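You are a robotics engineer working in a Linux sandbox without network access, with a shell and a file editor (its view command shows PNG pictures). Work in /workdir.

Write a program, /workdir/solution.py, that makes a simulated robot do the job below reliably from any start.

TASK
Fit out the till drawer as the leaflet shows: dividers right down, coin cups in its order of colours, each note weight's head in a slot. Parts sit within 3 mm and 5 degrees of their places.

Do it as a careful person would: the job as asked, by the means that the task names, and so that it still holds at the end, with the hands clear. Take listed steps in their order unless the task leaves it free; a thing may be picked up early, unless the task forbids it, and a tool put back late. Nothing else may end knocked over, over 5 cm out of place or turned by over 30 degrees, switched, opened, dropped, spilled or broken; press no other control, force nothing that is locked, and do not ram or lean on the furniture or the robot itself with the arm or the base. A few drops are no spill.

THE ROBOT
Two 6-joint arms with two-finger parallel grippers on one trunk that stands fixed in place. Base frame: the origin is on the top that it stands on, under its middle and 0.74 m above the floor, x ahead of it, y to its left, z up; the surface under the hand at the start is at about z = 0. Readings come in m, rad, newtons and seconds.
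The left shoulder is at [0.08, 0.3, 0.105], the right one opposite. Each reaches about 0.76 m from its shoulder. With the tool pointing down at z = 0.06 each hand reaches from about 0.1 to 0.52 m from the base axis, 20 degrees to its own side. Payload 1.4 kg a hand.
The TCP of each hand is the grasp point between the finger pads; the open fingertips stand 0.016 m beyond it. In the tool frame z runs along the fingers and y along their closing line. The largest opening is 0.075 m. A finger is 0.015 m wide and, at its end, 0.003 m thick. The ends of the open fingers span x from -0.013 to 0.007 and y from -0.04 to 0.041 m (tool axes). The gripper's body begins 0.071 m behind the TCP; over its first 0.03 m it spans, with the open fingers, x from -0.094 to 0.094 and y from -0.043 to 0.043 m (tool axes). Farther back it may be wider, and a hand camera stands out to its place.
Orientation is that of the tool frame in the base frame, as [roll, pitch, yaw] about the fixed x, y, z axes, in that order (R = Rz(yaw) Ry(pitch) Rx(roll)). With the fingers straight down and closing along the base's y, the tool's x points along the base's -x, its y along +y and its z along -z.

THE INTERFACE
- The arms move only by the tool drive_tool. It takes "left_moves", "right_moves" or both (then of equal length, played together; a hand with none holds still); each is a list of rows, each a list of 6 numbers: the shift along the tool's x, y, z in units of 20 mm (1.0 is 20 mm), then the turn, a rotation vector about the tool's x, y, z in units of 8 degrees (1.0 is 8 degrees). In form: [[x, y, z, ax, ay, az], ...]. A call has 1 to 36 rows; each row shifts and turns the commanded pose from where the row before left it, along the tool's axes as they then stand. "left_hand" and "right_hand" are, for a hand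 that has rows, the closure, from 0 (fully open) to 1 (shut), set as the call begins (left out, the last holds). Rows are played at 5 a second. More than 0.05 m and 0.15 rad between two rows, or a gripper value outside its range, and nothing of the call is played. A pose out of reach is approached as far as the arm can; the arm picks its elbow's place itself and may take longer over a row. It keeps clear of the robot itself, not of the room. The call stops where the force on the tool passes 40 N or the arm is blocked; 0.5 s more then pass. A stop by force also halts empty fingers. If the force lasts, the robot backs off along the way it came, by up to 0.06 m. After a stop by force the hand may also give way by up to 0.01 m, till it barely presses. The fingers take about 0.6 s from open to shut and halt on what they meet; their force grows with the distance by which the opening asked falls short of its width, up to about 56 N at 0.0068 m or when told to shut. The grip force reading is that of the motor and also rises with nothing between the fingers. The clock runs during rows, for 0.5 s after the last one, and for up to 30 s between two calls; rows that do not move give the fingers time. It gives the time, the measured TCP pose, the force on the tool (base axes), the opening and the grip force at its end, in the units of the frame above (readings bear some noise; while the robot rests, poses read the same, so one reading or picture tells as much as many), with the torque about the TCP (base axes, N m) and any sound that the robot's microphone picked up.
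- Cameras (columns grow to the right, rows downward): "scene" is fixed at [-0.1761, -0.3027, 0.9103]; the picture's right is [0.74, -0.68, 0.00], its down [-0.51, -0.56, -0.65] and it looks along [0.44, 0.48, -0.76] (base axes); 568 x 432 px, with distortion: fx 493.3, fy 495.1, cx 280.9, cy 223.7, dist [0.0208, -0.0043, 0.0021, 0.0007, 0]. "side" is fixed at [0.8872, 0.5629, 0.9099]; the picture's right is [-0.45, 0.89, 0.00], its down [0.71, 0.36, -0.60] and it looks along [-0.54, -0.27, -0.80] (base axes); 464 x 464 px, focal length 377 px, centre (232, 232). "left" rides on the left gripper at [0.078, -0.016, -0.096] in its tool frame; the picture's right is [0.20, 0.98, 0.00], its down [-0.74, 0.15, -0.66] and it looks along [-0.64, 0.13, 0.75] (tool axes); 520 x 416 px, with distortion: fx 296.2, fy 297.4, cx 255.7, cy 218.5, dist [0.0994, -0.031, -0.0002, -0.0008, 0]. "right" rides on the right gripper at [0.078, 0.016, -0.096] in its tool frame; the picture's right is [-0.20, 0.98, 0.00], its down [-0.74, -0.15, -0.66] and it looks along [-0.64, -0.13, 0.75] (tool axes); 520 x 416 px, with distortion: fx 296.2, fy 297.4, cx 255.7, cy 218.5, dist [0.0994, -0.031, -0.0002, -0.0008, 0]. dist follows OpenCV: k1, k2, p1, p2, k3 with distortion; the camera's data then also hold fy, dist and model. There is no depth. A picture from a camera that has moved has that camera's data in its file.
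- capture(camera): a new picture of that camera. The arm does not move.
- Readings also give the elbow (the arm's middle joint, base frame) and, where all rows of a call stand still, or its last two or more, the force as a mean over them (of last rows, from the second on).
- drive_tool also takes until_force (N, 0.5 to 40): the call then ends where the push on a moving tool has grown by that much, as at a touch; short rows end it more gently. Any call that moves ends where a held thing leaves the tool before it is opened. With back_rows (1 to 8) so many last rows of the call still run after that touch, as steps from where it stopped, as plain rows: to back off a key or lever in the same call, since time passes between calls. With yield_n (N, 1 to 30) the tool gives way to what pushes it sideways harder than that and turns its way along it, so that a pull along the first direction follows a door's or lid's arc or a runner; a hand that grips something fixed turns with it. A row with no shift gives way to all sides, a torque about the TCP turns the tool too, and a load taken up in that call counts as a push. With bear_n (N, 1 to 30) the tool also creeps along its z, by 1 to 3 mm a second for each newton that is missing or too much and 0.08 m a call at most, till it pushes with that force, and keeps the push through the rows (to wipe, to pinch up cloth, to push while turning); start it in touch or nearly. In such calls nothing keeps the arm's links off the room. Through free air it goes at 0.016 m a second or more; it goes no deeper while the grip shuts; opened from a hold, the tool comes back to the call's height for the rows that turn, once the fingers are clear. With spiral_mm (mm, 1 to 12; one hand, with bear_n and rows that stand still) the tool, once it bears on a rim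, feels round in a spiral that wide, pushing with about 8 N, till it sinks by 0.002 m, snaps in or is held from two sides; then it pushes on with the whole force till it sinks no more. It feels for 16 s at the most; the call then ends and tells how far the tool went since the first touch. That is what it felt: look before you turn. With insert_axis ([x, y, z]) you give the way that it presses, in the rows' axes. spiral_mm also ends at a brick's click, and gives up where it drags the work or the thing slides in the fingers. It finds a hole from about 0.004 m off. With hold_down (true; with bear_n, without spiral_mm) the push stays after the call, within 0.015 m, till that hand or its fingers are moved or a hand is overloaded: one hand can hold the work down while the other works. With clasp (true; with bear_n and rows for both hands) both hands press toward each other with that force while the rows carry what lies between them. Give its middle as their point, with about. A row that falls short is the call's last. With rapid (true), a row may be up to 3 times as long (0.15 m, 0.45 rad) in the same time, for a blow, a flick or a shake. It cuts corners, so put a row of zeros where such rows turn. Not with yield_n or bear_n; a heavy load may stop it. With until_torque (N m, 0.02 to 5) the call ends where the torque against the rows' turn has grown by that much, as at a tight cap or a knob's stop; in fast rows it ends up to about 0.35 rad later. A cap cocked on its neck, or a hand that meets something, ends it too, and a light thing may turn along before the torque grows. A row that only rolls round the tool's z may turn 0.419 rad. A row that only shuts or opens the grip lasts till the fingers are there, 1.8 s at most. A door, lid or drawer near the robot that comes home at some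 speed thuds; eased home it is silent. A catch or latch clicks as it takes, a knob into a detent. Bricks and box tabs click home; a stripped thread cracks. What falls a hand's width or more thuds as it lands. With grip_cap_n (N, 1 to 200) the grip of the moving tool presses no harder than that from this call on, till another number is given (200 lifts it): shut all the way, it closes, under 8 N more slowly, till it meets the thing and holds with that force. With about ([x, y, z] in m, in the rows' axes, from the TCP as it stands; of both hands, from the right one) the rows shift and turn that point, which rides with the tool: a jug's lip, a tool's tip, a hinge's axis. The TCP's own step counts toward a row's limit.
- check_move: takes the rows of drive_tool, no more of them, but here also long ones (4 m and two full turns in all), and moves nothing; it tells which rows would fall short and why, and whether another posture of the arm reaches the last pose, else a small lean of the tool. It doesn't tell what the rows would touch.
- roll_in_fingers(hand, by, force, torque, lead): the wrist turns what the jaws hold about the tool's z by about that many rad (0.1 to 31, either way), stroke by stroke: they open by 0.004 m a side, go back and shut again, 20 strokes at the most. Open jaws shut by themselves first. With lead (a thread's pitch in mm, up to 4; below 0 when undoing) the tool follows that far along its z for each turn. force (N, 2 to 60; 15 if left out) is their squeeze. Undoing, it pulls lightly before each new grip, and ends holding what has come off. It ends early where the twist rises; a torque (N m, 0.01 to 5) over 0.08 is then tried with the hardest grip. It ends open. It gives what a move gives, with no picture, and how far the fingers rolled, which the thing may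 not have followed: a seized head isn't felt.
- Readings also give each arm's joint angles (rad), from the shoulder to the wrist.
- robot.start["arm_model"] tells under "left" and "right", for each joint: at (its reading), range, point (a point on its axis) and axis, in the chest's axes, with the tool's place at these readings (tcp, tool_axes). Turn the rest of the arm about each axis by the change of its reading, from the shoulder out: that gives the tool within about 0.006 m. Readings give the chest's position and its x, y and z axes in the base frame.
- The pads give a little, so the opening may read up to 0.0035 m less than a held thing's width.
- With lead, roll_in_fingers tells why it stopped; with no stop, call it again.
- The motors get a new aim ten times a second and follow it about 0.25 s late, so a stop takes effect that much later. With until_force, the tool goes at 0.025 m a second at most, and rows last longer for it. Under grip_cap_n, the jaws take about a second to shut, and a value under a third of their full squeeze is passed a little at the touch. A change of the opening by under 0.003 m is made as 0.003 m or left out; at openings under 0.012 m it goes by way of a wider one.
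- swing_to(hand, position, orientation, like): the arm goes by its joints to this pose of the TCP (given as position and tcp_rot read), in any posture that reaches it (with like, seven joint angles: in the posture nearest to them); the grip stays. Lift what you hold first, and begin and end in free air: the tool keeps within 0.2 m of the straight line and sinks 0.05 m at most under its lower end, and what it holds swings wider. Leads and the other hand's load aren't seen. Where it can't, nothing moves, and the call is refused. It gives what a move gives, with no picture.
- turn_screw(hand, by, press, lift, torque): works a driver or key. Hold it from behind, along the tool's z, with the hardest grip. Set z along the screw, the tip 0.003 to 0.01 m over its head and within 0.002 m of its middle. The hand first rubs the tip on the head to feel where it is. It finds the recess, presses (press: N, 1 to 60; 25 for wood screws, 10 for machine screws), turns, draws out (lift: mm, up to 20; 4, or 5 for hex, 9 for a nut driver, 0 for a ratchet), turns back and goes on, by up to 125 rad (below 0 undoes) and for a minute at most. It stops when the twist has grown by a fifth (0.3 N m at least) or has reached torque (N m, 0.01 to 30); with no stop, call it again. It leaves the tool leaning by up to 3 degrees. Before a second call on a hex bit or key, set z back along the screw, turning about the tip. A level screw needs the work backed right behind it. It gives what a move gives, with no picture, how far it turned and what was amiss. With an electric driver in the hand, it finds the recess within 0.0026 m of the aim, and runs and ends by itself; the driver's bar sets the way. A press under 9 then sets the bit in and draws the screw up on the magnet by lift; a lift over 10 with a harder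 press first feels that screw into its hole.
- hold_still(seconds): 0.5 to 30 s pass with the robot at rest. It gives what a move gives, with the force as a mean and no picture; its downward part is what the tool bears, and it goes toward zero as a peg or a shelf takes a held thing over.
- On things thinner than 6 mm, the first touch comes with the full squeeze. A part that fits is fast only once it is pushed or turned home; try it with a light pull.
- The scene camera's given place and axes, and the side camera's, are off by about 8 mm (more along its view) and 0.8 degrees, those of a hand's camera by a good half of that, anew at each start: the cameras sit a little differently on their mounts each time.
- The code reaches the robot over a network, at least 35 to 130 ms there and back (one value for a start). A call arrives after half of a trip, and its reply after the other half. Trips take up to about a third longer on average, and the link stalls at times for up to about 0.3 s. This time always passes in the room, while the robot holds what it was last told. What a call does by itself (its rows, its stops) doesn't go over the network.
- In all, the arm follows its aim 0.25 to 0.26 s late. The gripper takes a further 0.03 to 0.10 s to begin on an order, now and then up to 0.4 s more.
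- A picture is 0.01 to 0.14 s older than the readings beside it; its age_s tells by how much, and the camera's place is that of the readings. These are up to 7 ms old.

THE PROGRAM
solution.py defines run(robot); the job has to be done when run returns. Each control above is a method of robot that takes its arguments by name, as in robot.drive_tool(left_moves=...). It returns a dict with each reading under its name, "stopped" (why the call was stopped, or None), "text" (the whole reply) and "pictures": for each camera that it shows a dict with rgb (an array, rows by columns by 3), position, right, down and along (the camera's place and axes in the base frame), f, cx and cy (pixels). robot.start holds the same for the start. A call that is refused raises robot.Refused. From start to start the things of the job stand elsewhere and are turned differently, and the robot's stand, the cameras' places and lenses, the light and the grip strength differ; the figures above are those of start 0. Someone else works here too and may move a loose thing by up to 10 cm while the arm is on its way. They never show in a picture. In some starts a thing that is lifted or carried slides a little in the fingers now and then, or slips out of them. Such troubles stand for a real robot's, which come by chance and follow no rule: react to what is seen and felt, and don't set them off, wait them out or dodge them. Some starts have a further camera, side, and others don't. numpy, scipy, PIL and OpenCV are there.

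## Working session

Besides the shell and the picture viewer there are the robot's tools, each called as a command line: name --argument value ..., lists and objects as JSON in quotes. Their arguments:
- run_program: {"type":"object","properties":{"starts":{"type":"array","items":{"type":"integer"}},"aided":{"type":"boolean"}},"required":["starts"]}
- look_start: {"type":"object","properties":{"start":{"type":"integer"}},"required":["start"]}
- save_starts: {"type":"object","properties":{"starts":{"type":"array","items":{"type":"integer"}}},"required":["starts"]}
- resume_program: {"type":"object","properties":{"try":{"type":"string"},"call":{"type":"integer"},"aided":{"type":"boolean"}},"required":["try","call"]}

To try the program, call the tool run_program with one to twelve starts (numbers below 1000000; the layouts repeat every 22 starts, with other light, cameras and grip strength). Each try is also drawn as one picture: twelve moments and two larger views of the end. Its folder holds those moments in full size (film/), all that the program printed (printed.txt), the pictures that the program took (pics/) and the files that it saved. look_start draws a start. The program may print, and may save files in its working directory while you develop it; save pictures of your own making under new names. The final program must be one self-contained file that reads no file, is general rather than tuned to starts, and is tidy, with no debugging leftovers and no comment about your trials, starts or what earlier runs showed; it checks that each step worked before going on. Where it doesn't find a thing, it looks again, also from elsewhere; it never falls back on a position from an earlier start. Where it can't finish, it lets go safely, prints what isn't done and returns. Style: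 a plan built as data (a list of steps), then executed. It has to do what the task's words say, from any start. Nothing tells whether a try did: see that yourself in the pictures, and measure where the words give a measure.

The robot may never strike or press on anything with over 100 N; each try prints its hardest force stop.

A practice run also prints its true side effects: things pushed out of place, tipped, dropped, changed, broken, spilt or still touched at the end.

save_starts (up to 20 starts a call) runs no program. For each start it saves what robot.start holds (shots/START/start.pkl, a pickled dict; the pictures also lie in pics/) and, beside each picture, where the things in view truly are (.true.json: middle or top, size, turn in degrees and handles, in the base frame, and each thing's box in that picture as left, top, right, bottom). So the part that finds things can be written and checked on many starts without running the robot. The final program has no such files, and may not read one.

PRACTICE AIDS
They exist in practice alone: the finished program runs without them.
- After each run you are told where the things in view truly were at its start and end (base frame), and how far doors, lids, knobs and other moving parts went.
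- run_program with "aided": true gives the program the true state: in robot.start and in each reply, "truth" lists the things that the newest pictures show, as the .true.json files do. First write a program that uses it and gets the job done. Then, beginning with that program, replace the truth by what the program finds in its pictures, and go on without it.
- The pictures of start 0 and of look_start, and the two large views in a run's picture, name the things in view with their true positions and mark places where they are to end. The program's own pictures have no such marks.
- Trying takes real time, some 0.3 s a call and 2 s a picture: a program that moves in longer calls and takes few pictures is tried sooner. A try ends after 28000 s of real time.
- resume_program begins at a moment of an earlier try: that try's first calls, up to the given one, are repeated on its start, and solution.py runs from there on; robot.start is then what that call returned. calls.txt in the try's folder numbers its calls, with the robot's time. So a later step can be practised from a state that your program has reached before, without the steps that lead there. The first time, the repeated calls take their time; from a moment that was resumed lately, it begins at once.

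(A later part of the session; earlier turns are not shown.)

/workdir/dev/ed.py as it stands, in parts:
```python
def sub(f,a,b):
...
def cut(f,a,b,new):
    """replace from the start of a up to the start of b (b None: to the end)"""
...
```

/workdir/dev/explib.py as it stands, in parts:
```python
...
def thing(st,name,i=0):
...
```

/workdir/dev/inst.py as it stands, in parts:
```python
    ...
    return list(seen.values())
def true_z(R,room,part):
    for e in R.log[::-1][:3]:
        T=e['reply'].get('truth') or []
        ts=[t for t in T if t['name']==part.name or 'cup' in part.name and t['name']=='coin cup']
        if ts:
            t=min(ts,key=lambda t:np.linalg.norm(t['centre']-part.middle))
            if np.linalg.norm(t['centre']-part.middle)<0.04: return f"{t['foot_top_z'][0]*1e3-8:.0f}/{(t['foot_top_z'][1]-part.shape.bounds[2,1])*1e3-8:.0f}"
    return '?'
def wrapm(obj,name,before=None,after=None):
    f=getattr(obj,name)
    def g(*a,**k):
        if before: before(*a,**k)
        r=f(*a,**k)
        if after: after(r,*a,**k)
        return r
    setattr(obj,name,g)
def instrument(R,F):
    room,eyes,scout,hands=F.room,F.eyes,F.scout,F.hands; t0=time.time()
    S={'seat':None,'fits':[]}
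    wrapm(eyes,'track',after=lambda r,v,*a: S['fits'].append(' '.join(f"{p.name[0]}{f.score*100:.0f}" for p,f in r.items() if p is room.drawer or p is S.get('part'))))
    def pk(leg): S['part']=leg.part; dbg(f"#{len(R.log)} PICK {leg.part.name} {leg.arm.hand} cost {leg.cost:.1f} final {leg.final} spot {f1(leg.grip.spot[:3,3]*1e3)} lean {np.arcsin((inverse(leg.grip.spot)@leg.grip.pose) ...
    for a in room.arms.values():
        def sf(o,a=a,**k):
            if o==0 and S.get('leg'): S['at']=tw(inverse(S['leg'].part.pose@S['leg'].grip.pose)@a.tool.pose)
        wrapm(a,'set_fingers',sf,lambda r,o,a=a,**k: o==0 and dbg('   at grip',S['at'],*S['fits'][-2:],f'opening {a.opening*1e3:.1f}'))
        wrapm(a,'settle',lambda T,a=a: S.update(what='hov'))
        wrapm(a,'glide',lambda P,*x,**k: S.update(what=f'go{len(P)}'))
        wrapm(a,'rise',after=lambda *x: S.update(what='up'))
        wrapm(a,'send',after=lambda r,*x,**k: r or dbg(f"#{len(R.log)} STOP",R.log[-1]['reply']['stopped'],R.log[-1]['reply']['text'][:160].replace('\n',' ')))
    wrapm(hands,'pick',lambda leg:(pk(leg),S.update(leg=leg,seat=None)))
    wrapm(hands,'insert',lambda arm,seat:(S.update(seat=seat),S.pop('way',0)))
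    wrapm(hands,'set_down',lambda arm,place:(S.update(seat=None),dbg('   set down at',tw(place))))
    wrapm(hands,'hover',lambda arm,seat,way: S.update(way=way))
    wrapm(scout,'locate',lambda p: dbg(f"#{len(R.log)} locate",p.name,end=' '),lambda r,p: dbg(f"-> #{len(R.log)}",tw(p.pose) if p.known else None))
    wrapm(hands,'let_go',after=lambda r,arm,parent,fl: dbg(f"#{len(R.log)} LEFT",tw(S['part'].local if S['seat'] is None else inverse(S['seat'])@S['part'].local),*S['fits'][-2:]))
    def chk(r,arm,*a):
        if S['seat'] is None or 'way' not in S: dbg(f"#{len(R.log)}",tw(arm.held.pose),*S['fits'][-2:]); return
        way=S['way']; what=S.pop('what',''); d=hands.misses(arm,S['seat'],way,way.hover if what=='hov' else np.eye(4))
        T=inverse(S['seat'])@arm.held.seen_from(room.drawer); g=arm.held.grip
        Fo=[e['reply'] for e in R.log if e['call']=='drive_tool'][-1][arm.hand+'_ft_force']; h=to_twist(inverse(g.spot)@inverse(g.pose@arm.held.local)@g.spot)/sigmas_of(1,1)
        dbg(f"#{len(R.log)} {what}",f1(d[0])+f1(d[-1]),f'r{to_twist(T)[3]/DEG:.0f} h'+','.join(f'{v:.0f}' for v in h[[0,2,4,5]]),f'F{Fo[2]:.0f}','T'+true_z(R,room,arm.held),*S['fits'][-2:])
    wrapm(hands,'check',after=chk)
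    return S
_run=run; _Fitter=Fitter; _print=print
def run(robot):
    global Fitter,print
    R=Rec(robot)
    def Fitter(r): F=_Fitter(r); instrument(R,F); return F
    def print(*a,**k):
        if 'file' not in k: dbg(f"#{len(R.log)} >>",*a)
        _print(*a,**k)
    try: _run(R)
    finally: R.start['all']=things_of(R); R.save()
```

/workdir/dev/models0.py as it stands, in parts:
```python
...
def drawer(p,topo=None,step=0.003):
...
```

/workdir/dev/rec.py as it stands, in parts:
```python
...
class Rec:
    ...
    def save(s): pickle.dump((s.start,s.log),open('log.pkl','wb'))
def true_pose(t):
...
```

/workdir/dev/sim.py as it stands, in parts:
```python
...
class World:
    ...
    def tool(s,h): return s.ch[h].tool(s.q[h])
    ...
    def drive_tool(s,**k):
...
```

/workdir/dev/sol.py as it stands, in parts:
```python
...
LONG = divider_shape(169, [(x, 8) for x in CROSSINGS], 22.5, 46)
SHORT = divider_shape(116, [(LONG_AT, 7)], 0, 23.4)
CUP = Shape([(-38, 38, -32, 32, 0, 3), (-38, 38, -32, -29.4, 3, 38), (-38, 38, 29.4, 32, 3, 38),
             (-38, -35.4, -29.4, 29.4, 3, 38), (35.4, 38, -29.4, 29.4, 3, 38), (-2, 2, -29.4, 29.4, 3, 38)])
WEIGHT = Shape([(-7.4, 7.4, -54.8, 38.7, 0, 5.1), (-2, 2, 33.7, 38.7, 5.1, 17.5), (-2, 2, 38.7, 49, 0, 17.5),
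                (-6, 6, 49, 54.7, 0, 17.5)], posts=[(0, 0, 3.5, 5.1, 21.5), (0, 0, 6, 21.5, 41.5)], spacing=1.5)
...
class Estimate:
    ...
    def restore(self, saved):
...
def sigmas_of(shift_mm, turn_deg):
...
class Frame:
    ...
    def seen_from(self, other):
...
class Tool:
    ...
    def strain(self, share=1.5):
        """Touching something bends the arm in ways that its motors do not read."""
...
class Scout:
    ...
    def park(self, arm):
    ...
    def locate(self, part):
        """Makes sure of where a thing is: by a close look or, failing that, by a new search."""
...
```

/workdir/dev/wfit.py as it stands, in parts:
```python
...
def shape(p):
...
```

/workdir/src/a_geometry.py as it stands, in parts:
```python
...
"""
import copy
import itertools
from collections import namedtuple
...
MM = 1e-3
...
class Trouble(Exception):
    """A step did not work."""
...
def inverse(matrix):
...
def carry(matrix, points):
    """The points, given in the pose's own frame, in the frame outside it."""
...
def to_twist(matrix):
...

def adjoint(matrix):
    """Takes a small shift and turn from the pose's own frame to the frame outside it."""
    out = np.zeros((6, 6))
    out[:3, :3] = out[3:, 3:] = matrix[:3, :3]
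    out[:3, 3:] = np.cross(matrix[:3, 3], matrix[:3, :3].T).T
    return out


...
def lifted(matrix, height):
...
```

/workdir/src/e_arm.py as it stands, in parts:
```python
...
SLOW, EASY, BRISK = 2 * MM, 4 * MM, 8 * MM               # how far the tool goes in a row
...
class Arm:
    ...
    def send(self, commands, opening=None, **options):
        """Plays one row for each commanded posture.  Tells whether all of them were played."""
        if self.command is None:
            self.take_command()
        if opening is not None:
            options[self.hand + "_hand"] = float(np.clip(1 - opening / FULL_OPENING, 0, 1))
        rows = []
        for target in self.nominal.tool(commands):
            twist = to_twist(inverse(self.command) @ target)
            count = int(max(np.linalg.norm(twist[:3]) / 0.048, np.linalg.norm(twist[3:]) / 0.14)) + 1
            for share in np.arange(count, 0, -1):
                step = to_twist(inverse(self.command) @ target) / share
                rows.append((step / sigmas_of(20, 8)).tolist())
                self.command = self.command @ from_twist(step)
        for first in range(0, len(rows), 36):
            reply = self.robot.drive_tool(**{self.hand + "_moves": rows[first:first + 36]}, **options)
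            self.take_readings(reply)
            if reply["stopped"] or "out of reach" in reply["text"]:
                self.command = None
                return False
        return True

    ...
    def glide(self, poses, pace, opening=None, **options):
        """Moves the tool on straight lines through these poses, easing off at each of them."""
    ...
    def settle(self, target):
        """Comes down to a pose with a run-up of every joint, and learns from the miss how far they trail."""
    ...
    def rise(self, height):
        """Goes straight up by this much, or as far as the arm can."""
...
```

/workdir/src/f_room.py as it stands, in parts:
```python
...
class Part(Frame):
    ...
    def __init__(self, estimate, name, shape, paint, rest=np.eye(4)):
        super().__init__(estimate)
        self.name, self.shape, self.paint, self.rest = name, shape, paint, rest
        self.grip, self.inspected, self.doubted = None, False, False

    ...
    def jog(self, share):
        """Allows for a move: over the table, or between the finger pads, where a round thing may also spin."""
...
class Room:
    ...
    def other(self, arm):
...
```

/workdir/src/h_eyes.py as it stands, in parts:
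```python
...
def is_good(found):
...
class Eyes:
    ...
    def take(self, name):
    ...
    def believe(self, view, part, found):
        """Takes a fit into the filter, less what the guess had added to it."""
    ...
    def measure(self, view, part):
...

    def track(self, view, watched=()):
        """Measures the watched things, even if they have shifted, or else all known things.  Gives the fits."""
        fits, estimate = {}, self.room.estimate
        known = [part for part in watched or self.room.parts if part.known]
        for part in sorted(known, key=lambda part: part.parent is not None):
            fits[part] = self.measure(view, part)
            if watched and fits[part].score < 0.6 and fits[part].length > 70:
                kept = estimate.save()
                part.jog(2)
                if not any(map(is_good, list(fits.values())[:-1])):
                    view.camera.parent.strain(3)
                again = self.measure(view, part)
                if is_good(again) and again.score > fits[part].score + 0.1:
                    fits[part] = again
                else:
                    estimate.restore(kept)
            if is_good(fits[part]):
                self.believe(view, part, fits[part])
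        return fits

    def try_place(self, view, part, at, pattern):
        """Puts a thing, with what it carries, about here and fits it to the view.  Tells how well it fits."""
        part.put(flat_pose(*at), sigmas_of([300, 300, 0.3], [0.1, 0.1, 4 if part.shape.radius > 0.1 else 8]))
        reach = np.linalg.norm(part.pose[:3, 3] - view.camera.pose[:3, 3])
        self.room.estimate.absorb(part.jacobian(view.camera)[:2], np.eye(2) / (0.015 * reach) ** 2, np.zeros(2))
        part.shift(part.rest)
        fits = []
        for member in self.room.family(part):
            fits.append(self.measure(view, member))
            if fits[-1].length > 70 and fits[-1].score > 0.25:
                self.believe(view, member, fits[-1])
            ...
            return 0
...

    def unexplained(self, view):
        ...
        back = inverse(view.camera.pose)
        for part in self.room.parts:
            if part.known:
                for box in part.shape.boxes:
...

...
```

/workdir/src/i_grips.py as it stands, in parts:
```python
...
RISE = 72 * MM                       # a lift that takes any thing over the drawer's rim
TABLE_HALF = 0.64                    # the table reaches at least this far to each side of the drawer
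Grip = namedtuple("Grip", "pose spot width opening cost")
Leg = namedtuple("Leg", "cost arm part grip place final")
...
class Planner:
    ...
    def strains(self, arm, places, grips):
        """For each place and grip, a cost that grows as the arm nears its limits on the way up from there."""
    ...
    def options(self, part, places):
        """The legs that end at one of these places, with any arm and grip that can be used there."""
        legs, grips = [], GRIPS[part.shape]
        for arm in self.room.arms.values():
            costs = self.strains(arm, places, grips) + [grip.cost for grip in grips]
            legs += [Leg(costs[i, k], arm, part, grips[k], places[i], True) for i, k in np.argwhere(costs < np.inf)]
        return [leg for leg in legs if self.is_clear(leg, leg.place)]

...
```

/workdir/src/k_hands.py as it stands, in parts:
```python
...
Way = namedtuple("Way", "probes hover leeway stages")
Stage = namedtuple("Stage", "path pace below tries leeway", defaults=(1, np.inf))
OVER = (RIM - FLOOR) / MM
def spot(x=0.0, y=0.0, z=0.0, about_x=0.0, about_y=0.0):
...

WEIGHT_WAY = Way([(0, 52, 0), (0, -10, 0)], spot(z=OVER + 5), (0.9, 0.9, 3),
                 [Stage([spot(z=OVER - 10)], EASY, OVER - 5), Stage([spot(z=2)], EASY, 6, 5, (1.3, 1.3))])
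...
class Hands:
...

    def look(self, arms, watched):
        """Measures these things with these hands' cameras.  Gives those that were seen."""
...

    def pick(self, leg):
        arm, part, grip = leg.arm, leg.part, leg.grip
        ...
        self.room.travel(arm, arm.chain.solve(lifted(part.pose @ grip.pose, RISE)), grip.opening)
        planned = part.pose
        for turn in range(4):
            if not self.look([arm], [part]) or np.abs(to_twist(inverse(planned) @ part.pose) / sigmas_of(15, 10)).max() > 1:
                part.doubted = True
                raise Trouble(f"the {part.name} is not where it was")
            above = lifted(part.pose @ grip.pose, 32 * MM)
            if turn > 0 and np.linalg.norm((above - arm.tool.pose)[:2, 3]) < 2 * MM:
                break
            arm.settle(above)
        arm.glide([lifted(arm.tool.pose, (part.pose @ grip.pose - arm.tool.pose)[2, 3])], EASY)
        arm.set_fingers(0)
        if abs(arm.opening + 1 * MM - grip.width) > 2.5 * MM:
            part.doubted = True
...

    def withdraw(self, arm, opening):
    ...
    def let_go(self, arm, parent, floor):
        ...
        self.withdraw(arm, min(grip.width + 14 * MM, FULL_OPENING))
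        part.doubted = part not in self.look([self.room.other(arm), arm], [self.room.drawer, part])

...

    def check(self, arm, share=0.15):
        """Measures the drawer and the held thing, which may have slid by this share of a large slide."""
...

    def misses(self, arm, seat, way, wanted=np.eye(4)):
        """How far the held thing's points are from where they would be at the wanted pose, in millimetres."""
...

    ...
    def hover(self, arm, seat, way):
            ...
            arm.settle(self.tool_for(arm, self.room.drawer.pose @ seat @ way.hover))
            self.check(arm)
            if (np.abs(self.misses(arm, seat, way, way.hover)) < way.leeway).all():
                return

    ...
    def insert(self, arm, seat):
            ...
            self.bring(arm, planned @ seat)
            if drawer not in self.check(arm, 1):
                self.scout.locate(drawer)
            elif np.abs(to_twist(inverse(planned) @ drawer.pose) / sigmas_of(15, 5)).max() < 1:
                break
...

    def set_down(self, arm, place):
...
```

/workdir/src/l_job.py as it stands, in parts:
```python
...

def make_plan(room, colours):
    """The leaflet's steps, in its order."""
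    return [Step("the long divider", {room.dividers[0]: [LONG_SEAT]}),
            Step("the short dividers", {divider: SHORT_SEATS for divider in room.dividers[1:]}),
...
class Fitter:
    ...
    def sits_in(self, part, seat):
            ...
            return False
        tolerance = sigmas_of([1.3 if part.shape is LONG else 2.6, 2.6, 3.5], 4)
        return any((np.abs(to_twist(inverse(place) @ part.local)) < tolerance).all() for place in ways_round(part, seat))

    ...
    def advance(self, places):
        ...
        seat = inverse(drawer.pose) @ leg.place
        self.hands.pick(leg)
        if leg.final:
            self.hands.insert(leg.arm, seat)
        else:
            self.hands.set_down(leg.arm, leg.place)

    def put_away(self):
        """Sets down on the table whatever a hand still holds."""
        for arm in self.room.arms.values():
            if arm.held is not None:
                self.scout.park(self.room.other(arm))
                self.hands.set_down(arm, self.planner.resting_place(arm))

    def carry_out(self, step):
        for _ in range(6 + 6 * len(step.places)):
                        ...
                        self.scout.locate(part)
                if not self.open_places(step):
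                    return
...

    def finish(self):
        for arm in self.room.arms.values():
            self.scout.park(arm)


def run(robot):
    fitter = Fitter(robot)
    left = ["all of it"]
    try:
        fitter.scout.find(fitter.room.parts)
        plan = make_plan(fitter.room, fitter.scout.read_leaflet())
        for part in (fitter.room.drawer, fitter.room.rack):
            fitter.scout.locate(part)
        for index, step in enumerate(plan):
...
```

View /workdir/dev/m.png

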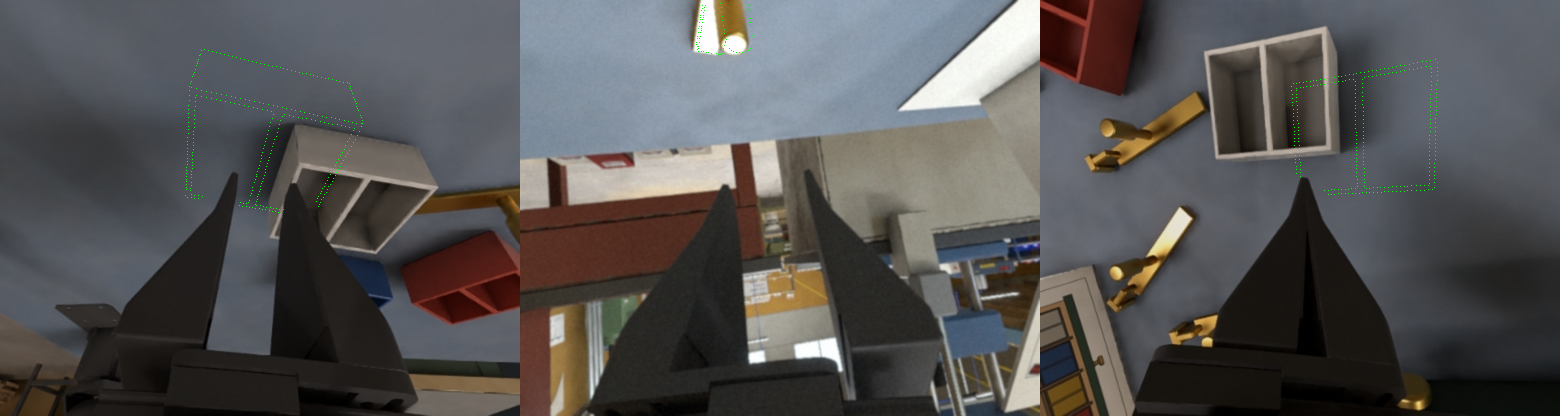

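```bash
cd /workdir && cat > /tmp/e.py <<'E'
import sys; sys.path.insert(0,'/workdir/dev')
from ed import *
cut('src/h_eyes.py','    def track(','    def try_place','''    def track(self, view, parts=None):
        """Measures these things, or else all known ones, each carrier before what it carries.  Gives the fits."""
        fits = {}
        for part in sorted(parts or self.room.parts, key=lambda part: part.parent is not None):
            if part.known:
                fits[part] = self.measure(view, part)
                if is_good(fits[part]):
                    self.believe(view, part, fits[part])
        return fits

    def watch(self, arms, parts):
        """Measures things with these hands' cameras, trying also whether they have shifted.  Gives those seen."""
        estimate, views, trials = self.room.estimate, [self.take(arm.hand) for arm in arms], []
        before = estimate.save()
        for share, handicap in ((0, 0), (1, 0.12), (2.5, 0.2)):
            estimate.restore(before)
            for part in parts:
                part.jog(share)
            for arm in arms:
                arm.tool.strain(2 * share)
            fits = [pair for view in views for pair in self.track(view, parts).items()]
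            merit = sum(found.score * min(1, found.length / 250) for _, found in fits) - handicap
            trials.append((merit, {part for part, found in fits if is_good(found)}, estimate.save()))
            if all(found.score > 0.6 or found.length < 70 for _, found in fits):
                break
        _, seen, best = max(trials, key=lambda trial: trial[0])
        estimate.restore(best)
        return seen

''')
cut('src/k_hands.py','    def look(','    def pick(','')
cut('src/k_hands.py','        planned = part.pose\n','        arm.glide([lifted(arm.tool.pose, (part.pose','''        planned = part.pose
        for turn in range(4):
            seen = self.eyes.watch([arm], [part])
            if turn > 0 and not seen or not is_near(planned, part.pose, sigmas_of(15, 10)):
                part.doubted = True
                arm.rise(RISE - HOVER)
                raise Trouble(f"the {part.name} is not where it was")
            above = lifted(part.pose @ grip.pose, HOVER)
            if turn > 0 and np.linalg.norm((above - arm.tool.pose)[:2, 3]) < 2 * MM:
                break
            arm.settle(above)
''')
sub('src/k_hands.py','self.look([self.room.other(arm), arm], [self.room.drawer, part])','self.eyes.watch([arm, self.room.other(arm)], [self.room.drawer, part])')
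cut('src/k_hands.py','    def check(','    def misses(','''    def check(self, arm):
        """Measures the drawer and the held thing.  Gives those that were seen."""
        arm.held.jog(0.15)
        arm.tool.strain()
        self.room.drawer.jog(0.15)
        return self.eyes.watch([arm, self.room.other(arm)], [self.room.drawer, arm.held])

''')
sub('src/k_hands.py','if drawer not in self.check(arm, 1):','if drawer not in self.check(arm):')
sub('src/k_hands.py','        self.check(arm, 1)\n','        self.check(arm)\n')
sub('src/k_hands.py','elif np.abs(to_twist(inverse(planned) @ drawer.pose) / sigmas_of(15, 5)).max() < 1:','elif is_near(planned, drawer.pose, sigmas_of(15, 5)):')
cut('src/k_hands.py','WEIGHT_WAY = ','WAYS = ','''WEIGHT_WAY = Way([(0, 52, 0), (0, -10, 0)], spot(z=OVER + 6), (0.9, 0.9, 3),
                 [Stage([spot(z=OVER - 12)], SLOW, OVER - 6), Stage([spot(z=OVER - 26)], EASY, OVER - 19),
                  Stage([spot(z=2)], EASY, 9, 5, (1.7, 2))])
''')
sub('src/a_geometry.py','''def adjoint(''','''def is_near(first, second, tolerance):
    return (np.abs(to_twist(inverse(first) @ second)) < tolerance).all()


def adjoint(''')
sub('src/l_job.py','(np.abs(to_twist(inverse(place) @ part.local)) < tolerance).all() for','is_near(place, part.local, tolerance) for')
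sub('src/l_job.py','sigmas_of([1.3 if part.shape is LONG else 2.6, 2.6, 3.5], 4)','TOLERANCES[part.shape]')
sub('src/l_job.py','''

def make_plan''','''
# How far off a seated thing may seem.  Walls keep all but the long divider and the weights within a millimetre.
TOLERANCES = {LONG: sigmas_of([1.3, 3, 3], 3), SHORT: sigmas_of([3.5, 3, 3], 3),
              CUP: sigmas_of([3.5, 3.5, 3], 4), WEIGHT: sigmas_of([2.3, 3, 3], 3.5)}


def make_plan''')
sub('src/i_grips.py','Grip = namedtuple','HOVER = 32 * MM                      # the open fingers wait this far over their grip, clear of all things\nGrip = namedtuple')
sub('src/i_grips.py','''            costs = self.strains(arm, places, grips) + [grip.cost for grip in grips]
''','''            costs = self.strains(arm, places, grips) + [grip.cost for grip in grips]
            costs += self.room.random.uniform(0, min(part.failures, 4), costs.shape)
''')
sub('src/i_grips.py','''with any arm and grip that can be used there."""''','''with any arm and grip that can be used there.

        Each failure with the thing adds chance to the costs, so that the next try goes another way.
        """''')
sub('src/f_room.py','self.grip, self.inspected, self.doubted = None, False, False','self.grip, self.inspected, self.doubted, self.failures = None, False, False, 0')
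cut('src/l_job.py','        self.hands.pick(leg)','    def put_away','''        try:
            self.hands.pick(leg)
            if leg.final:
                self.hands.insert(leg.arm, seat)
            else:
                self.hands.set_down(leg.arm, leg.place)
        except Trouble:
            leg.part.failures += 1
            raise

''')
cut('src/l_job.py','                for part in self.room.parts:\n                    if part.doubted','                if not self.open_places','''                self.clear_doubts()
''')
sub('src/l_job.py','    def carry_out(','''    def clear_doubts(self):
        for part in self.room.parts:
            if part.doubted and part.parent is self.room.rack:
                self.scout.locate(self.room.rack)
            if part.doubted:
                self.scout.locate(part)

    def carry_out(''')
cut('src/l_job.py','    def finish(','def run(','''    def finish(self):
        """Leaves both hands empty and raised, whatever has happened."""
        with contextlib.suppress(Trouble):
            self.put_away()
        for arm in self.room.arms.values():
            with contextlib.suppress(Trouble):
                if arm.held is not None:
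                    self.hands.lower_and_leave(arm)
            with contextlib.suppress(Trouble):
                self.scout.park(arm)


''')
sub('src/a_geometry.py','import copy\n','import contextlib\nimport copy\n')
open('/workdir/src/k_hands.py','a').write('''
    def lower_and_leave(self, arm):
        """Lowers the held thing onto whatever is under it, and lets it go there."""
        part = arm.held
        height = carry(part.pose, part.shape.corners)[:, 2].min()
        arm.glide([lifted(arm.tool.pose, -height)], EASY, until_force=8)
        arm.held = None
        self.withdraw(arm, part.grip.opening)
''')
sub('src/e_arm.py','''            reply = self.robot.drive_tool(**{self.hand + "_moves": rows[first:first + 36]}, **options)
''','''            try:
                reply = self.robot.drive_tool(**{self.hand + "_moves": rows[first:first + 36]}, **options)
            except self.robot.Refused as refusal:
                self.command = None
                raise Trouble(f"the {self.hand} arm refused a move") from refusal
''')
# instrumentation
cut('dev/inst.py',"def true_z","def wrapm(",'''def true_z(R,room,part):
    """true foot/top, and the estimate's error against the truth, in the drawer's frame"""
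    for e in R.log[::-1][:3]:
        T=e['reply'].get('truth') or []
        ts=[t for t in T if t['name']==part.name or 'cup' in part.name and t['name']=='coin cup']
        ds=[t for t in T if t['name']=='till drawer']
        if ts:
            t=min(ts,key=lambda t:np.linalg.norm(t['centre']-part.middle))
            if np.linalg.norm(t['centre']-part.middle)<0.04:
                out=f"{t['foot_top_z'][0]*1e3-8:.0f}/{(t['foot_top_z'][1]-part.shape.bounds[2,1])*1e3-8:.0f}"
                if ds:
                    rel=part.seen_from(room.drawer); z=carry(rel,part.shape.corners)[:,2]
                    er=np.r_[(carry(rel,part.shape.middle)-carry(inverse(true_pose(ds[0])),t['centre']))[:2],z.min()-t['foot_top_z'][0],z.max()-t['foot_top_z'][1]]*1e3
                    out+=' E'+','.join(f'{v:.0f}' for v in er).replace('-0','0')
                return out
    return '?'
''')
cut('dev/inst.py',"    wrapm(eyes,'track'","    def pk(",'''    wrapm(eyes,'track',after=lambda r,v,*a: S['fits'].append(' '.join(f"{p.name[0]}{f.score*100:.0f}" for p,f in r.items() if p is room.drawer or p is S.get('part'))))
    def wa(r,arms,parts):
        n=len(arms); f=S['fits']; S['fits']=[' '.join(f[:n])+(' | '+' '.join(f[-n:]) if len(f)>n else '')]
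    wrapm(eyes,'watch',lambda *a: S['fits'].clear(),wa)
''')
sub('dev/inst.py',"inverse(S['seat'])@S['part'].local),","inverse(S['seat'])@S['part'].local),'T'+true_z(R,room,S['part']),")
E
python /tmp/e.py; ./build.sh dev/rec.py dev/inst.py; grep -n "track\|look" dev/sim.py
```

```text
(no output)
```

```bash
cd /workdir && export OMP_NUM_THREADS=1 OPENBLAS_NUM_THREADS=1; (timeout 560 python dev/sim.py 10 2>&1 | tail -3) & (FAULT=drop:3 timeout 560 python dev/sim.py 5 2>&1 | tail -4); wait
```

```text
the short dividers: the short divider slipped out of the left hand; trying again
the coin cups: no free way for the right arm; trying again
The drawer is fitted out.
5 picks 16 hits 0 calls 506 sim 1020s real 106s
The drawer is fitted out.
10 picks 14 hits 0 calls 477 sim 1022s real 114s
```

run_program --starts '[1,2,3,4,5,6]' --aided true

```text
start 1: the program ran to its end; ended at 231 s after 81 calls; force stops 0; side effects: none; picture: runs/024_start1/film.png
truly, at the start (base frame, m): till drawer middle [0.29, 0.308, 0.033], turned -88.0 degrees; long divider middle [0.395, 0.706, 0.029], turned 11.0 degrees; short divider middle [0.404, 0.657, 0.029], turned 11.0 degrees; short divider middle [0.414, 0.607, 0.029], turned 11.0 degrees; short divider middle [0.423, 0.558, 0.029], turned 11.0 degrees; coin cup middle [0.396, -0.077, 0.019], turned 171.0 degrees; coin cup middle [0.173, 0.043, 0.019], turned 117.0 degrees; coin cup middle [0.158, -0.121, 0.019], turned -32.0 degrees; coin cup middle [0.361, 0.057, 0.019], turned -95.0 degrees; note weight middle [0.475, 0.159, 0.021], turned -8.0 degrees; note weight middle [0.47, 0.017, 0.021], turned -90.0 degrees; note weight middle [0.625, -0.03, 0.021], turned -107.0 degrees; note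 weight middle [0.464, -0.175, 0.021], turned 101.0 degrees; till drawer leaflet middle [0.633, 0.259, 0.133], turned -93.0 degrees; divider rack middle [0.409, 0.632, 0.009], turned -79.0 degrees
truly, at the end (base frame, m): till drawer middle [0.29, 0.308, 0.033], turned -88.0 degrees; long divider middle [0.395, 0.706, 0.029], turned 11.0 degrees; short divider middle [0.404, 0.657, 0.029], turned 11.0 degrees; short divider middle [0.414, 0.607, 0.029], turned 11.0 degrees; short divider middle [0.423, 0.558, 0.029], turned 11.0 degrees; coin cup middle [0.396, -0.077, 0.019], turned 171.0 degrees; coin cup middle [0.173, 0.043, 0.019], turned 117.0 degrees; coin cup middle [0.158, -0.121, 0.019], turned -32.0 degrees; coin cup middle [0.361, 0.057, 0.019], turned -95.0 degrees; note weight middle [0.475, 0.159, 0.021], turned -8.0 degrees; note weight middle [0.47, 0.017, 0.021], turned -90.0 degrees; note weight middle [0.625, -0.03, 0.021], turned -107.0 degrees; note weight middle [0.464, -0.175, 0.021], turned 101.0 degrees
Not done: all of it (no free way for the left arm).

start 2: the program ran to its end; ended at 650 s after 271 calls; force stops 0; side effects: none; picture: runs/024_start2/film.png
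truly, at the start (base frame, m): till drawer middle [0.308, -0.141, 0.033], turned -93.0 degrees; long divider middle [0.363, 0.283, 0.029], turned -12.0 degrees; short divider middle [0.353, 0.234, 0.029], turned -12.0 degrees; short divider middle [0.343, 0.185, 0.029], turned -12.0 degrees; short divider middle [0.333, 0.136, 0.029], turned -12.0 degrees; coin cup middle [0.32, -0.635, 0.019], turned -118.0 degrees; coin cup middle [0.263, -0.511, 0.019], turned 94.0 degrees; coin cup middle [0.047, -0.479, 0.019], turned -178.0 degrees; coin cup middle [0.249, -0.401, 0.019], turned -168.0 degrees; note weight middle [0.429, -0.417, 0.021], turned -87.0 degrees; note weight middle [0.567, -0.472, 0.021], turned -109.0 degrees; note weight middle [0.398, -0.54, 0.021], turned 91.0 degrees; note weight middle [0.581, -0.621, 0.021], turned 103.0 degrees; divider rack middle [0.348, 0.209, 0.009], turned -102.0 degrees
truly, at the end (base frame, m): till drawer middle [0.306, -0.141, 0.033], turned -93.0 degrees; long divider middle [0.276, -0.14, 0.031], turned -93.0 degrees; short divider middle [0.323, -0.058, 0.031], turned -3.0 degrees; short divider middle [0.318, -0.142, 0.031], turned -3.0 degrees; short divider middle [0.133, 0.043, 0.023], turned -100.0 degrees; coin cup middle [0.32, -0.635, 0.019], turned -118.0 degrees; coin cup middle [0.263, -0.511, 0.019], turned 94.0 degrees; coin cup middle [0.047, -0.479, 0.019], turned -178.0 degrees; coin cup middle [0.249, -0.401, 0.019], turned -168.0 degrees; note weight middle [0.429, -0.417, 0.021], turned -87.0 degrees; note weight middle [0.567, -0.472, 0.021], turned -109.0 degrees; note weight middle [0.398, -0.54, 0.021], turned 91.0 degrees; note weight middle [0.581, -0.621, 0.021], turned 103.0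 degrees; divider rack middle [0.348, 0.21, 0.009], turned -102.0 degrees
the short dividers: the short divider slipped out of the left hand; trying again
the short dividers: the short divider is not where it was; trying again
the short dividers: no free way for the left arm; trying again
the short dividers: no free way for the left arm; trying again
the short dividers: no free way for the left arm; trying again
the short dividers: no free way for the left arm; trying again
the short dividers: no free way for the left arm; trying again
the short dividers: no free way for the left arm; trying again
the short dividers: no free way for the left arm; trying again
the short dividers: no free way for the left arm; trying again
the short dividers: no free way for the left arm; trying again
the short dividers: no free way for the left arm; trying again
the short dividers: no free way for the left arm; trying again
the short dividers: no free way for the left arm; trying again
the short dividers: no free way for the left arm; trying again
the short dividers: no free way for the left arm; trying again
the short dividers: no free way for the left arm; trying again
the short dividers: no free way for the left arm; trying again
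the short dividers: no free way for the left arm; trying again
the short dividers: no free way for the left arm; trying again
the short dividers: no free way for the left arm; trying again
Not done: the short dividers, the coin cups, the note weights (too many tries failed).

start 3: the program ran to its end; ended at 1497 s after 642 calls; force stops 0; side effects: none; picture: runs/024_start3/film.png
truly, at the start (base frame, m): till drawer middle [0.319, 0.142, 0.033], turned -94.0 degrees; long divider middle [0.354, 0.585, 0.029], turned -23.0 degrees; short divider middle [0.335, 0.538, 0.029], turned -23.0 degrees; short divider middle [0.316, 0.492, 0.029], turned -23.0 degrees; short divider middle [0.296, 0.446, 0.029], turned -23.0 degrees; coin cup middle [0.286, -0.215, 0.019], turned 94.0 degrees; coin cup middle [0.107, -0.129, 0.019], turned -84.0 degrees; coin cup middle [0.185, -0.328, 0.019], turned 25.0 degrees; coin cup middle [0.315, -0.116, 0.019], turned -84.0 degrees; note weight middle [0.448, -0.086, 0.021], turned -86.0 degrees; note weight middle [0.629, -0.064, 0.021], turned -86.0 degrees; note weight middle [0.391, -0.234, 0.021], turned 69.0 degrees; note weight middle [0.614, -0.184, 0.021], turned 55.0 degrees; divider rack middle [0.325, 0.515, 0.009], turned -113.0 degrees
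truly, at the end (base frame, m): till drawer middle [0.319, 0.142, 0.033], turned -94.0 degrees; long divider middle [0.288, 0.144, 0.031], turned -94.0 degrees; short divider middle [0.325, 0.057, 0.031], turned -4.0 degrees; short divider middle [0.332, 0.141, 0.031], turned -4.0 degrees; short divider middle [0.337, 0.224, 0.031], turned -4.0 degrees; coin cup middle [0.261, 0.271, 0.027], turned 86.0 degrees; coin cup middle [0.256, 0.188, 0.027], turned -94.0 degrees; coin cup middle [0.249, 0.105, 0.027], turned 86.0 degrees; coin cup middle [0.243, 0.021, 0.027], turned -94.0 degrees; note weight middle [0.394, 0.013, 0.029], turned -97.0 degrees; note weight middle [0.4, 0.094, 0.029], turned -94.0 degrees; note weight middle [0.412, 0.262, 0.029], turned -94.0 degrees; note weight middle [0.406, 0.177, 0.029], turned -94.0 degrees; divider rack middle [0.325, 0.515, 0.009], turned -113.0 degrees
The drawer is fitted out.

start 4: the program ran to its end; ended at 1680 s after 660 calls; force stops 0; side effects: none; picture: runs/024_start4/film.png
truly, at the start (base frame, m): till drawer middle [0.314, 0.322, 0.033], turned 179.0 degrees; long divider middle [0.282, 0.678, 0.029], turned 15.0 degrees; short divider middle [0.295, 0.63, 0.029], turned 15.0 degrees; short divider middle [0.308, 0.582, 0.029], turned 15.0 degrees; short divider middle [0.321, 0.533, 0.029], turned 15.0 degrees; coin cup middle [0.36, -0.165, 0.019], turned -12.0 degrees; coin cup middle [0.225, 0.039, 0.019], turned -26.0 degrees; coin cup middle [0.232, -0.136, 0.019], turned 137.0 degrees; coin cup middle [0.373, 0.003, 0.019], turned -87.0 degrees; note weight middle [0.402, 0.102, 0.021], turned -87.0 degrees; note weight middle [0.555, 0.022, 0.021], turned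 -72.0 degrees; note weight middle [0.567, -0.052, 0.021], turned -102.0 degrees; note weight middle [0.549, -0.138, 0.021], turned -107.0 degrees; till drawer leaflet middle [0.677, 0.312, 0.133], turned -91.0 degrees; divider rack middle [0.301, 0.606, 0.009], turned -75.0 degrees
truly, at the end (base frame, m): till drawer middle [0.314, 0.323, 0.033], turned 179.0 degrees; long divider middle [0.314, 0.353, 0.031], turned -1.0 degrees; short divider middle [0.229, 0.311, 0.031], turned -91.0 degrees; short divider middle [0.397, 0.308, 0.031], turned -91.0 degrees; short divider middle [0.313, 0.31, 0.031], turned -91.0 degrees; coin cup middle [0.44, 0.388, 0.027], turned 179.0 degrees; coin cup middle [0.356, 0.388, 0.027], turned 179.0 degrees; coin cup middle [0.272, 0.39, 0.027], turned 0.0 degrees; coin cup middle [0.189, 0.39, 0.027], turned 0.0 degrees; note weight middle [0.355, 0.238, 0.029], turned 179.0 degrees; note weight middle [0.439, 0.236, 0.029], turned 179.0 degrees; note weight middle [0.186, 0.24, 0.029], turned 179.0 degrees; note weight middle [0.27, 0.239, 0.029], turned 179.0 degrees; divider rack middle [0.301, 0.606, 0.009], turned -75.0 degrees
The drawer is fitted out.

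start 5: the program ran to its end; ended at 1244 s after 589 calls; force stops 0; side effects: none; picture: runs/024_start5/film.png
truly, at the start (base frame, m): till drawer middle [0.301, 0.051, 0.033], turned -94.0 degrees; long divider middle [0.3, 0.47, 0.029], turned 24.0 degrees; short divider middle [0.321, 0.425, 0.029], turned 24.0 degrees; short divider middle [0.341, 0.379, 0.029], turned 24.0 degrees; short divider middle [0.361, 0.333, 0.029], turned 24.0 degrees; coin cup middle [0.362, -0.372, 0.019], turned -15.0 degrees; coin cup middle [0.179, -0.231, 0.019], turned 137.0 degrees; coin cup middle [0.231, -0.394, 0.019], turned 57.0 degrees; coin cup middle [0.283, -0.204, 0.019], turned -86.0 degrees; note weight middle [0.536, -0.183, 0.021], turned -95.0 degrees; note weight middle [0.431, -0.248, 0.021], turned 99.0 degrees; note weight middle [0.497, -0.31, 0.021], turned -97.0 degrees; note weight middle [0.546, -0.431, 0.021], turned -41.0 degrees; divider rack middle [0.331, 0.402, 0.009], turned -66.0 degrees; till drawer leaflet middle [0.624, 0.078, 0.133], turned -93.0 degrees
truly, at the end (base frame, m): till drawer middle [0.301, 0.051, 0.033], turned -94.0 degrees; long divider middle [0.271, 0.054, 0.031], turned -94.0 degrees; short divider middle [0.32, 0.134, 0.031], turned -4.0 degrees; short divider middle [0.233, 0.532, 0.023], turned 19.0 degrees; short divider middle [0.2, 0.546, 0.023], turned 20.0 degrees; coin cup middle [0.362, -0.372, 0.019], turned -15.0 degrees; coin cup middle [0.179, -0.231, 0.019], turned 137.0 degrees; coin cup middle [0.231, -0.394, 0.019], turned 57.0 degrees; coin cup middle [0.283, -0.204, 0.019], turned -86.0 degrees; note weight middle [0.536, -0.183, 0.021], turned -95.0 degrees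; note weight middle [0.431, -0.248, 0.021], turned 99.0 degrees; note weight middle [0.497, -0.31, 0.021], turned -97.0 degrees; note weight middle [0.546, -0.431, 0.021], turned -41.0 degrees; divider rack middle [0.331, 0.401, 0.009], turned -66.0 degrees
the short dividers: the short divider did not go in; trying again
the short dividers: the short divider did not go in; trying again
the short dividers: no hand can make the next move; trying again
the short dividers: no hand can make the next move; trying again
the short dividers: no hand can make the next move; trying again
the short dividers: no hand can make the next move; trying again
the short dividers: no hand can make the next move; trying again
the short dividers: no hand can make the next move; trying again
the short dividers: no hand can make the next move; trying again
the short dividers: no hand can make the next move; trying again
the short dividers: no hand can make the next move; trying again
the short dividers: no hand can make the next move; trying again
the short dividers: no hand can make the next move; trying again
the short dividers: no hand can make the next move; trying again
the short dividers: no hand can make the next move; trying again
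the short dividers: no hand can make the next move; trying again
the short dividers: no hand can make the next move; trying again
the short dividers: no hand can make the next move; trying again
the short dividers: no hand can make the next move; trying again
the short dividers: no hand can make the next move; trying again
the short dividers: no hand can make the next move; trying again
the short dividers: no hand can make the next move; trying again
the short dividers: no hand can make the next move; trying again
Not done: the short dividers, the coin cups, the note weights (too many tries failed).

start 6: the program ran to its end; ended at 6723 s after 2515 calls; force stops 0; side effects: none; picture: runs/024_start6/film.png
truly, at the start (base frame, m): till drawer middle [0.269, 0.061, 0.033], turned -95.0 degrees; long divider middle [0.33, 0.471, 0.029], turned 5.0 degrees; short divider middle [0.334, 0.421, 0.029], turned 5.0 degrees; short divider middle [0.339, 0.372, 0.029], turned 5.0 degrees; short divider middle [0.344, 0.322, 0.029], turned 5.0 degrees; coin cup middle [0.376, -0.342, 0.019], turned -155.0 degrees; coin cup middle [0.171, -0.229, 0.019], turned -73.0 degrees; coin cup middle [0.265, -0.368, 0.019], turned -83.0 degrees; coin cup middle [0.282, -0.201, 0.019], turned -92.0 degrees; note weight middle [0.482, -0.163, 0.021], turned 90.0 degrees; note weight middle [0.502, -0.228, 0.021], turned -75.0 degrees; note weight middle [0.539, -0.301, 0.021], turned -69.0 degrees; note weight middle [0.499, -0.43, 0.021], turned -120.0 degrees; divider rack middle [0.337, 0.397, 0.009], turned -85.0 degrees; till drawer leaflet middle [0.606, 0.112, 0.133], turned -86.0 degrees
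truly, at the end (base frame, m): till drawer middle [0.243, 0.028, 0.033], turned -96.0 degrees; long divider middle [0.214, 0.032, 0.031], turned -96.0 degrees; short divider middle [0.374, 0.667, 0.006], turned 1.0 degrees; short divider middle [0.154, 0.59, 0.009], turned 27.0 degrees; short divider middle [0.169, 0.616, 0.003], turned 24.0 degrees; coin cup middle [0.376, -0.342, 0.019], turned -155.0 degrees; coin cup middle [0.171, -0.229, 0.019], turned -73.0 degrees; coin cup middle [0.265, -0.368, 0.019], turned -83.0 degrees; coin cup middle [0.282, -0.201, 0.019], turned -92.0 degrees; note weight middle [0.482, -0.163, 0.021], turned 90.0 degrees; note weight middle [0.502, -0.228, 0.021], turned -75.0 degrees; note weight middle [0.539, -0.301, 0.021], turned -69.0 degrees; note weight middle [0.499, -0.43, 0.021], turned -120.0 degrees; divider rack middle [0.338, 0.393, 0.009], turned -84.0 degrees
the short dividers: the short divider did not go in; trying again
the short dividers: the short divider did not go in; trying again
the short dividers: the fingers did not get the short divider; trying again
the short dividers: the short divider is not where it was; trying again
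the short dividers: the short divider is not where it was; trying again
the short dividers: the short divider cannot be fitted with this grip; trying again
the short dividers: the left arm was stopped on its way; trying again
the short dividers: the short divider was not found; trying again
the short dividers: the short divider was not found; trying again
the short dividers: the short divider was not found; trying again
the short dividers: the short divider is not where it was; trying again
the short dividers: the fingers did not get the short divider; trying again
the short dividers: the short divider was not found; trying again
the short dividers: the short divider was not found; trying again
the short dividers: the short divider was not found; trying again
the short dividers: the short divider was not found; trying again
the short dividers: no hand can make the next move; trying again
the short dividers: the short divider was not found; trying again
the short dividers: the right arm was stopped on its way; trying again
the short dividers: the short divider was not found; trying again
the short dividers: the short divider was not found; trying again
the short dividers: the short divider was not found; trying again
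the short dividers: the short divider was not found; trying again
the short dividers: the short divider was not found; trying again
Not done: the short dividers, the coin cups, the note weights (too many tries failed).
```

```bash
cd /workdir; ls; wc -l src/*; cat dev/brief.py; ls runs | tail -20
```

```text
build.sh
dev
pics
runs
shots
solution.py
src
start0
  112 src/a_geometry.py
  166 src/b_parts.py
  134 src/c_kinematics.py
  155 src/d_estimate.py
  148 src/e_arm.py
  207 src/f_room.py
  272 src/g_vision.py
  169 src/h_eyes.py
  111 src/i_grips.py
  132 src/j_scout.py
  206 src/k_hands.py
  121 src/l_job.py
 1933 total
"""brief.py RUN [v]: one line per pick from dbg.txt"""
import sys,glob,re
for d in sorted(glob.glob(f'/workdir/runs/{sys.argv[1]}*')):
    print('==',d.split('/')[-1]); cur=''
    for l in open(d+'/dbg.txt'):
        l=l.rstrip()
        if 'PICK' in l:
            m=re.match(r'#(\d+) PICK (\S+) (\S+) (\w)\w+ cost (\S+) final (\w)\w+ .* lean (\S+) t=(\d+)',l); print(cur); cur=f'#{m[1]} {m[2]} {m[4]} c{m[5]} l{m[7]} '+('' if m[6]=='T' else 'relay ')
        elif ' hov ' in l: cur+='h'
        elif re.match(r'#\d+ go\d',l): m=re.search(r'T(\S+)',l); cur+=f' g({m[1]})'
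        elif ' up ' in l: cur+=' UP '
        elif 'LEFT' in l: cur+=' '+l[l.index('LEFT')+5:]
        elif '>>' in l: cur+=' !'+l[l.index('>>')+3:].split(': ')[-1].replace('; trying again','')
        elif 'STOP' in l: cur+=' STOP'
        elif 'locate' in l: cur+=' L'
    print(cur)
014_start10
014_start2
014_start3
015_start2
016_start0
017_start0
018_start0
019_start0
020_start0
021_start0
022_start0
022_start10
023_start0
023_start10
024_start1
024_start2
024_start3
024_start4
024_start5
024_start6
```

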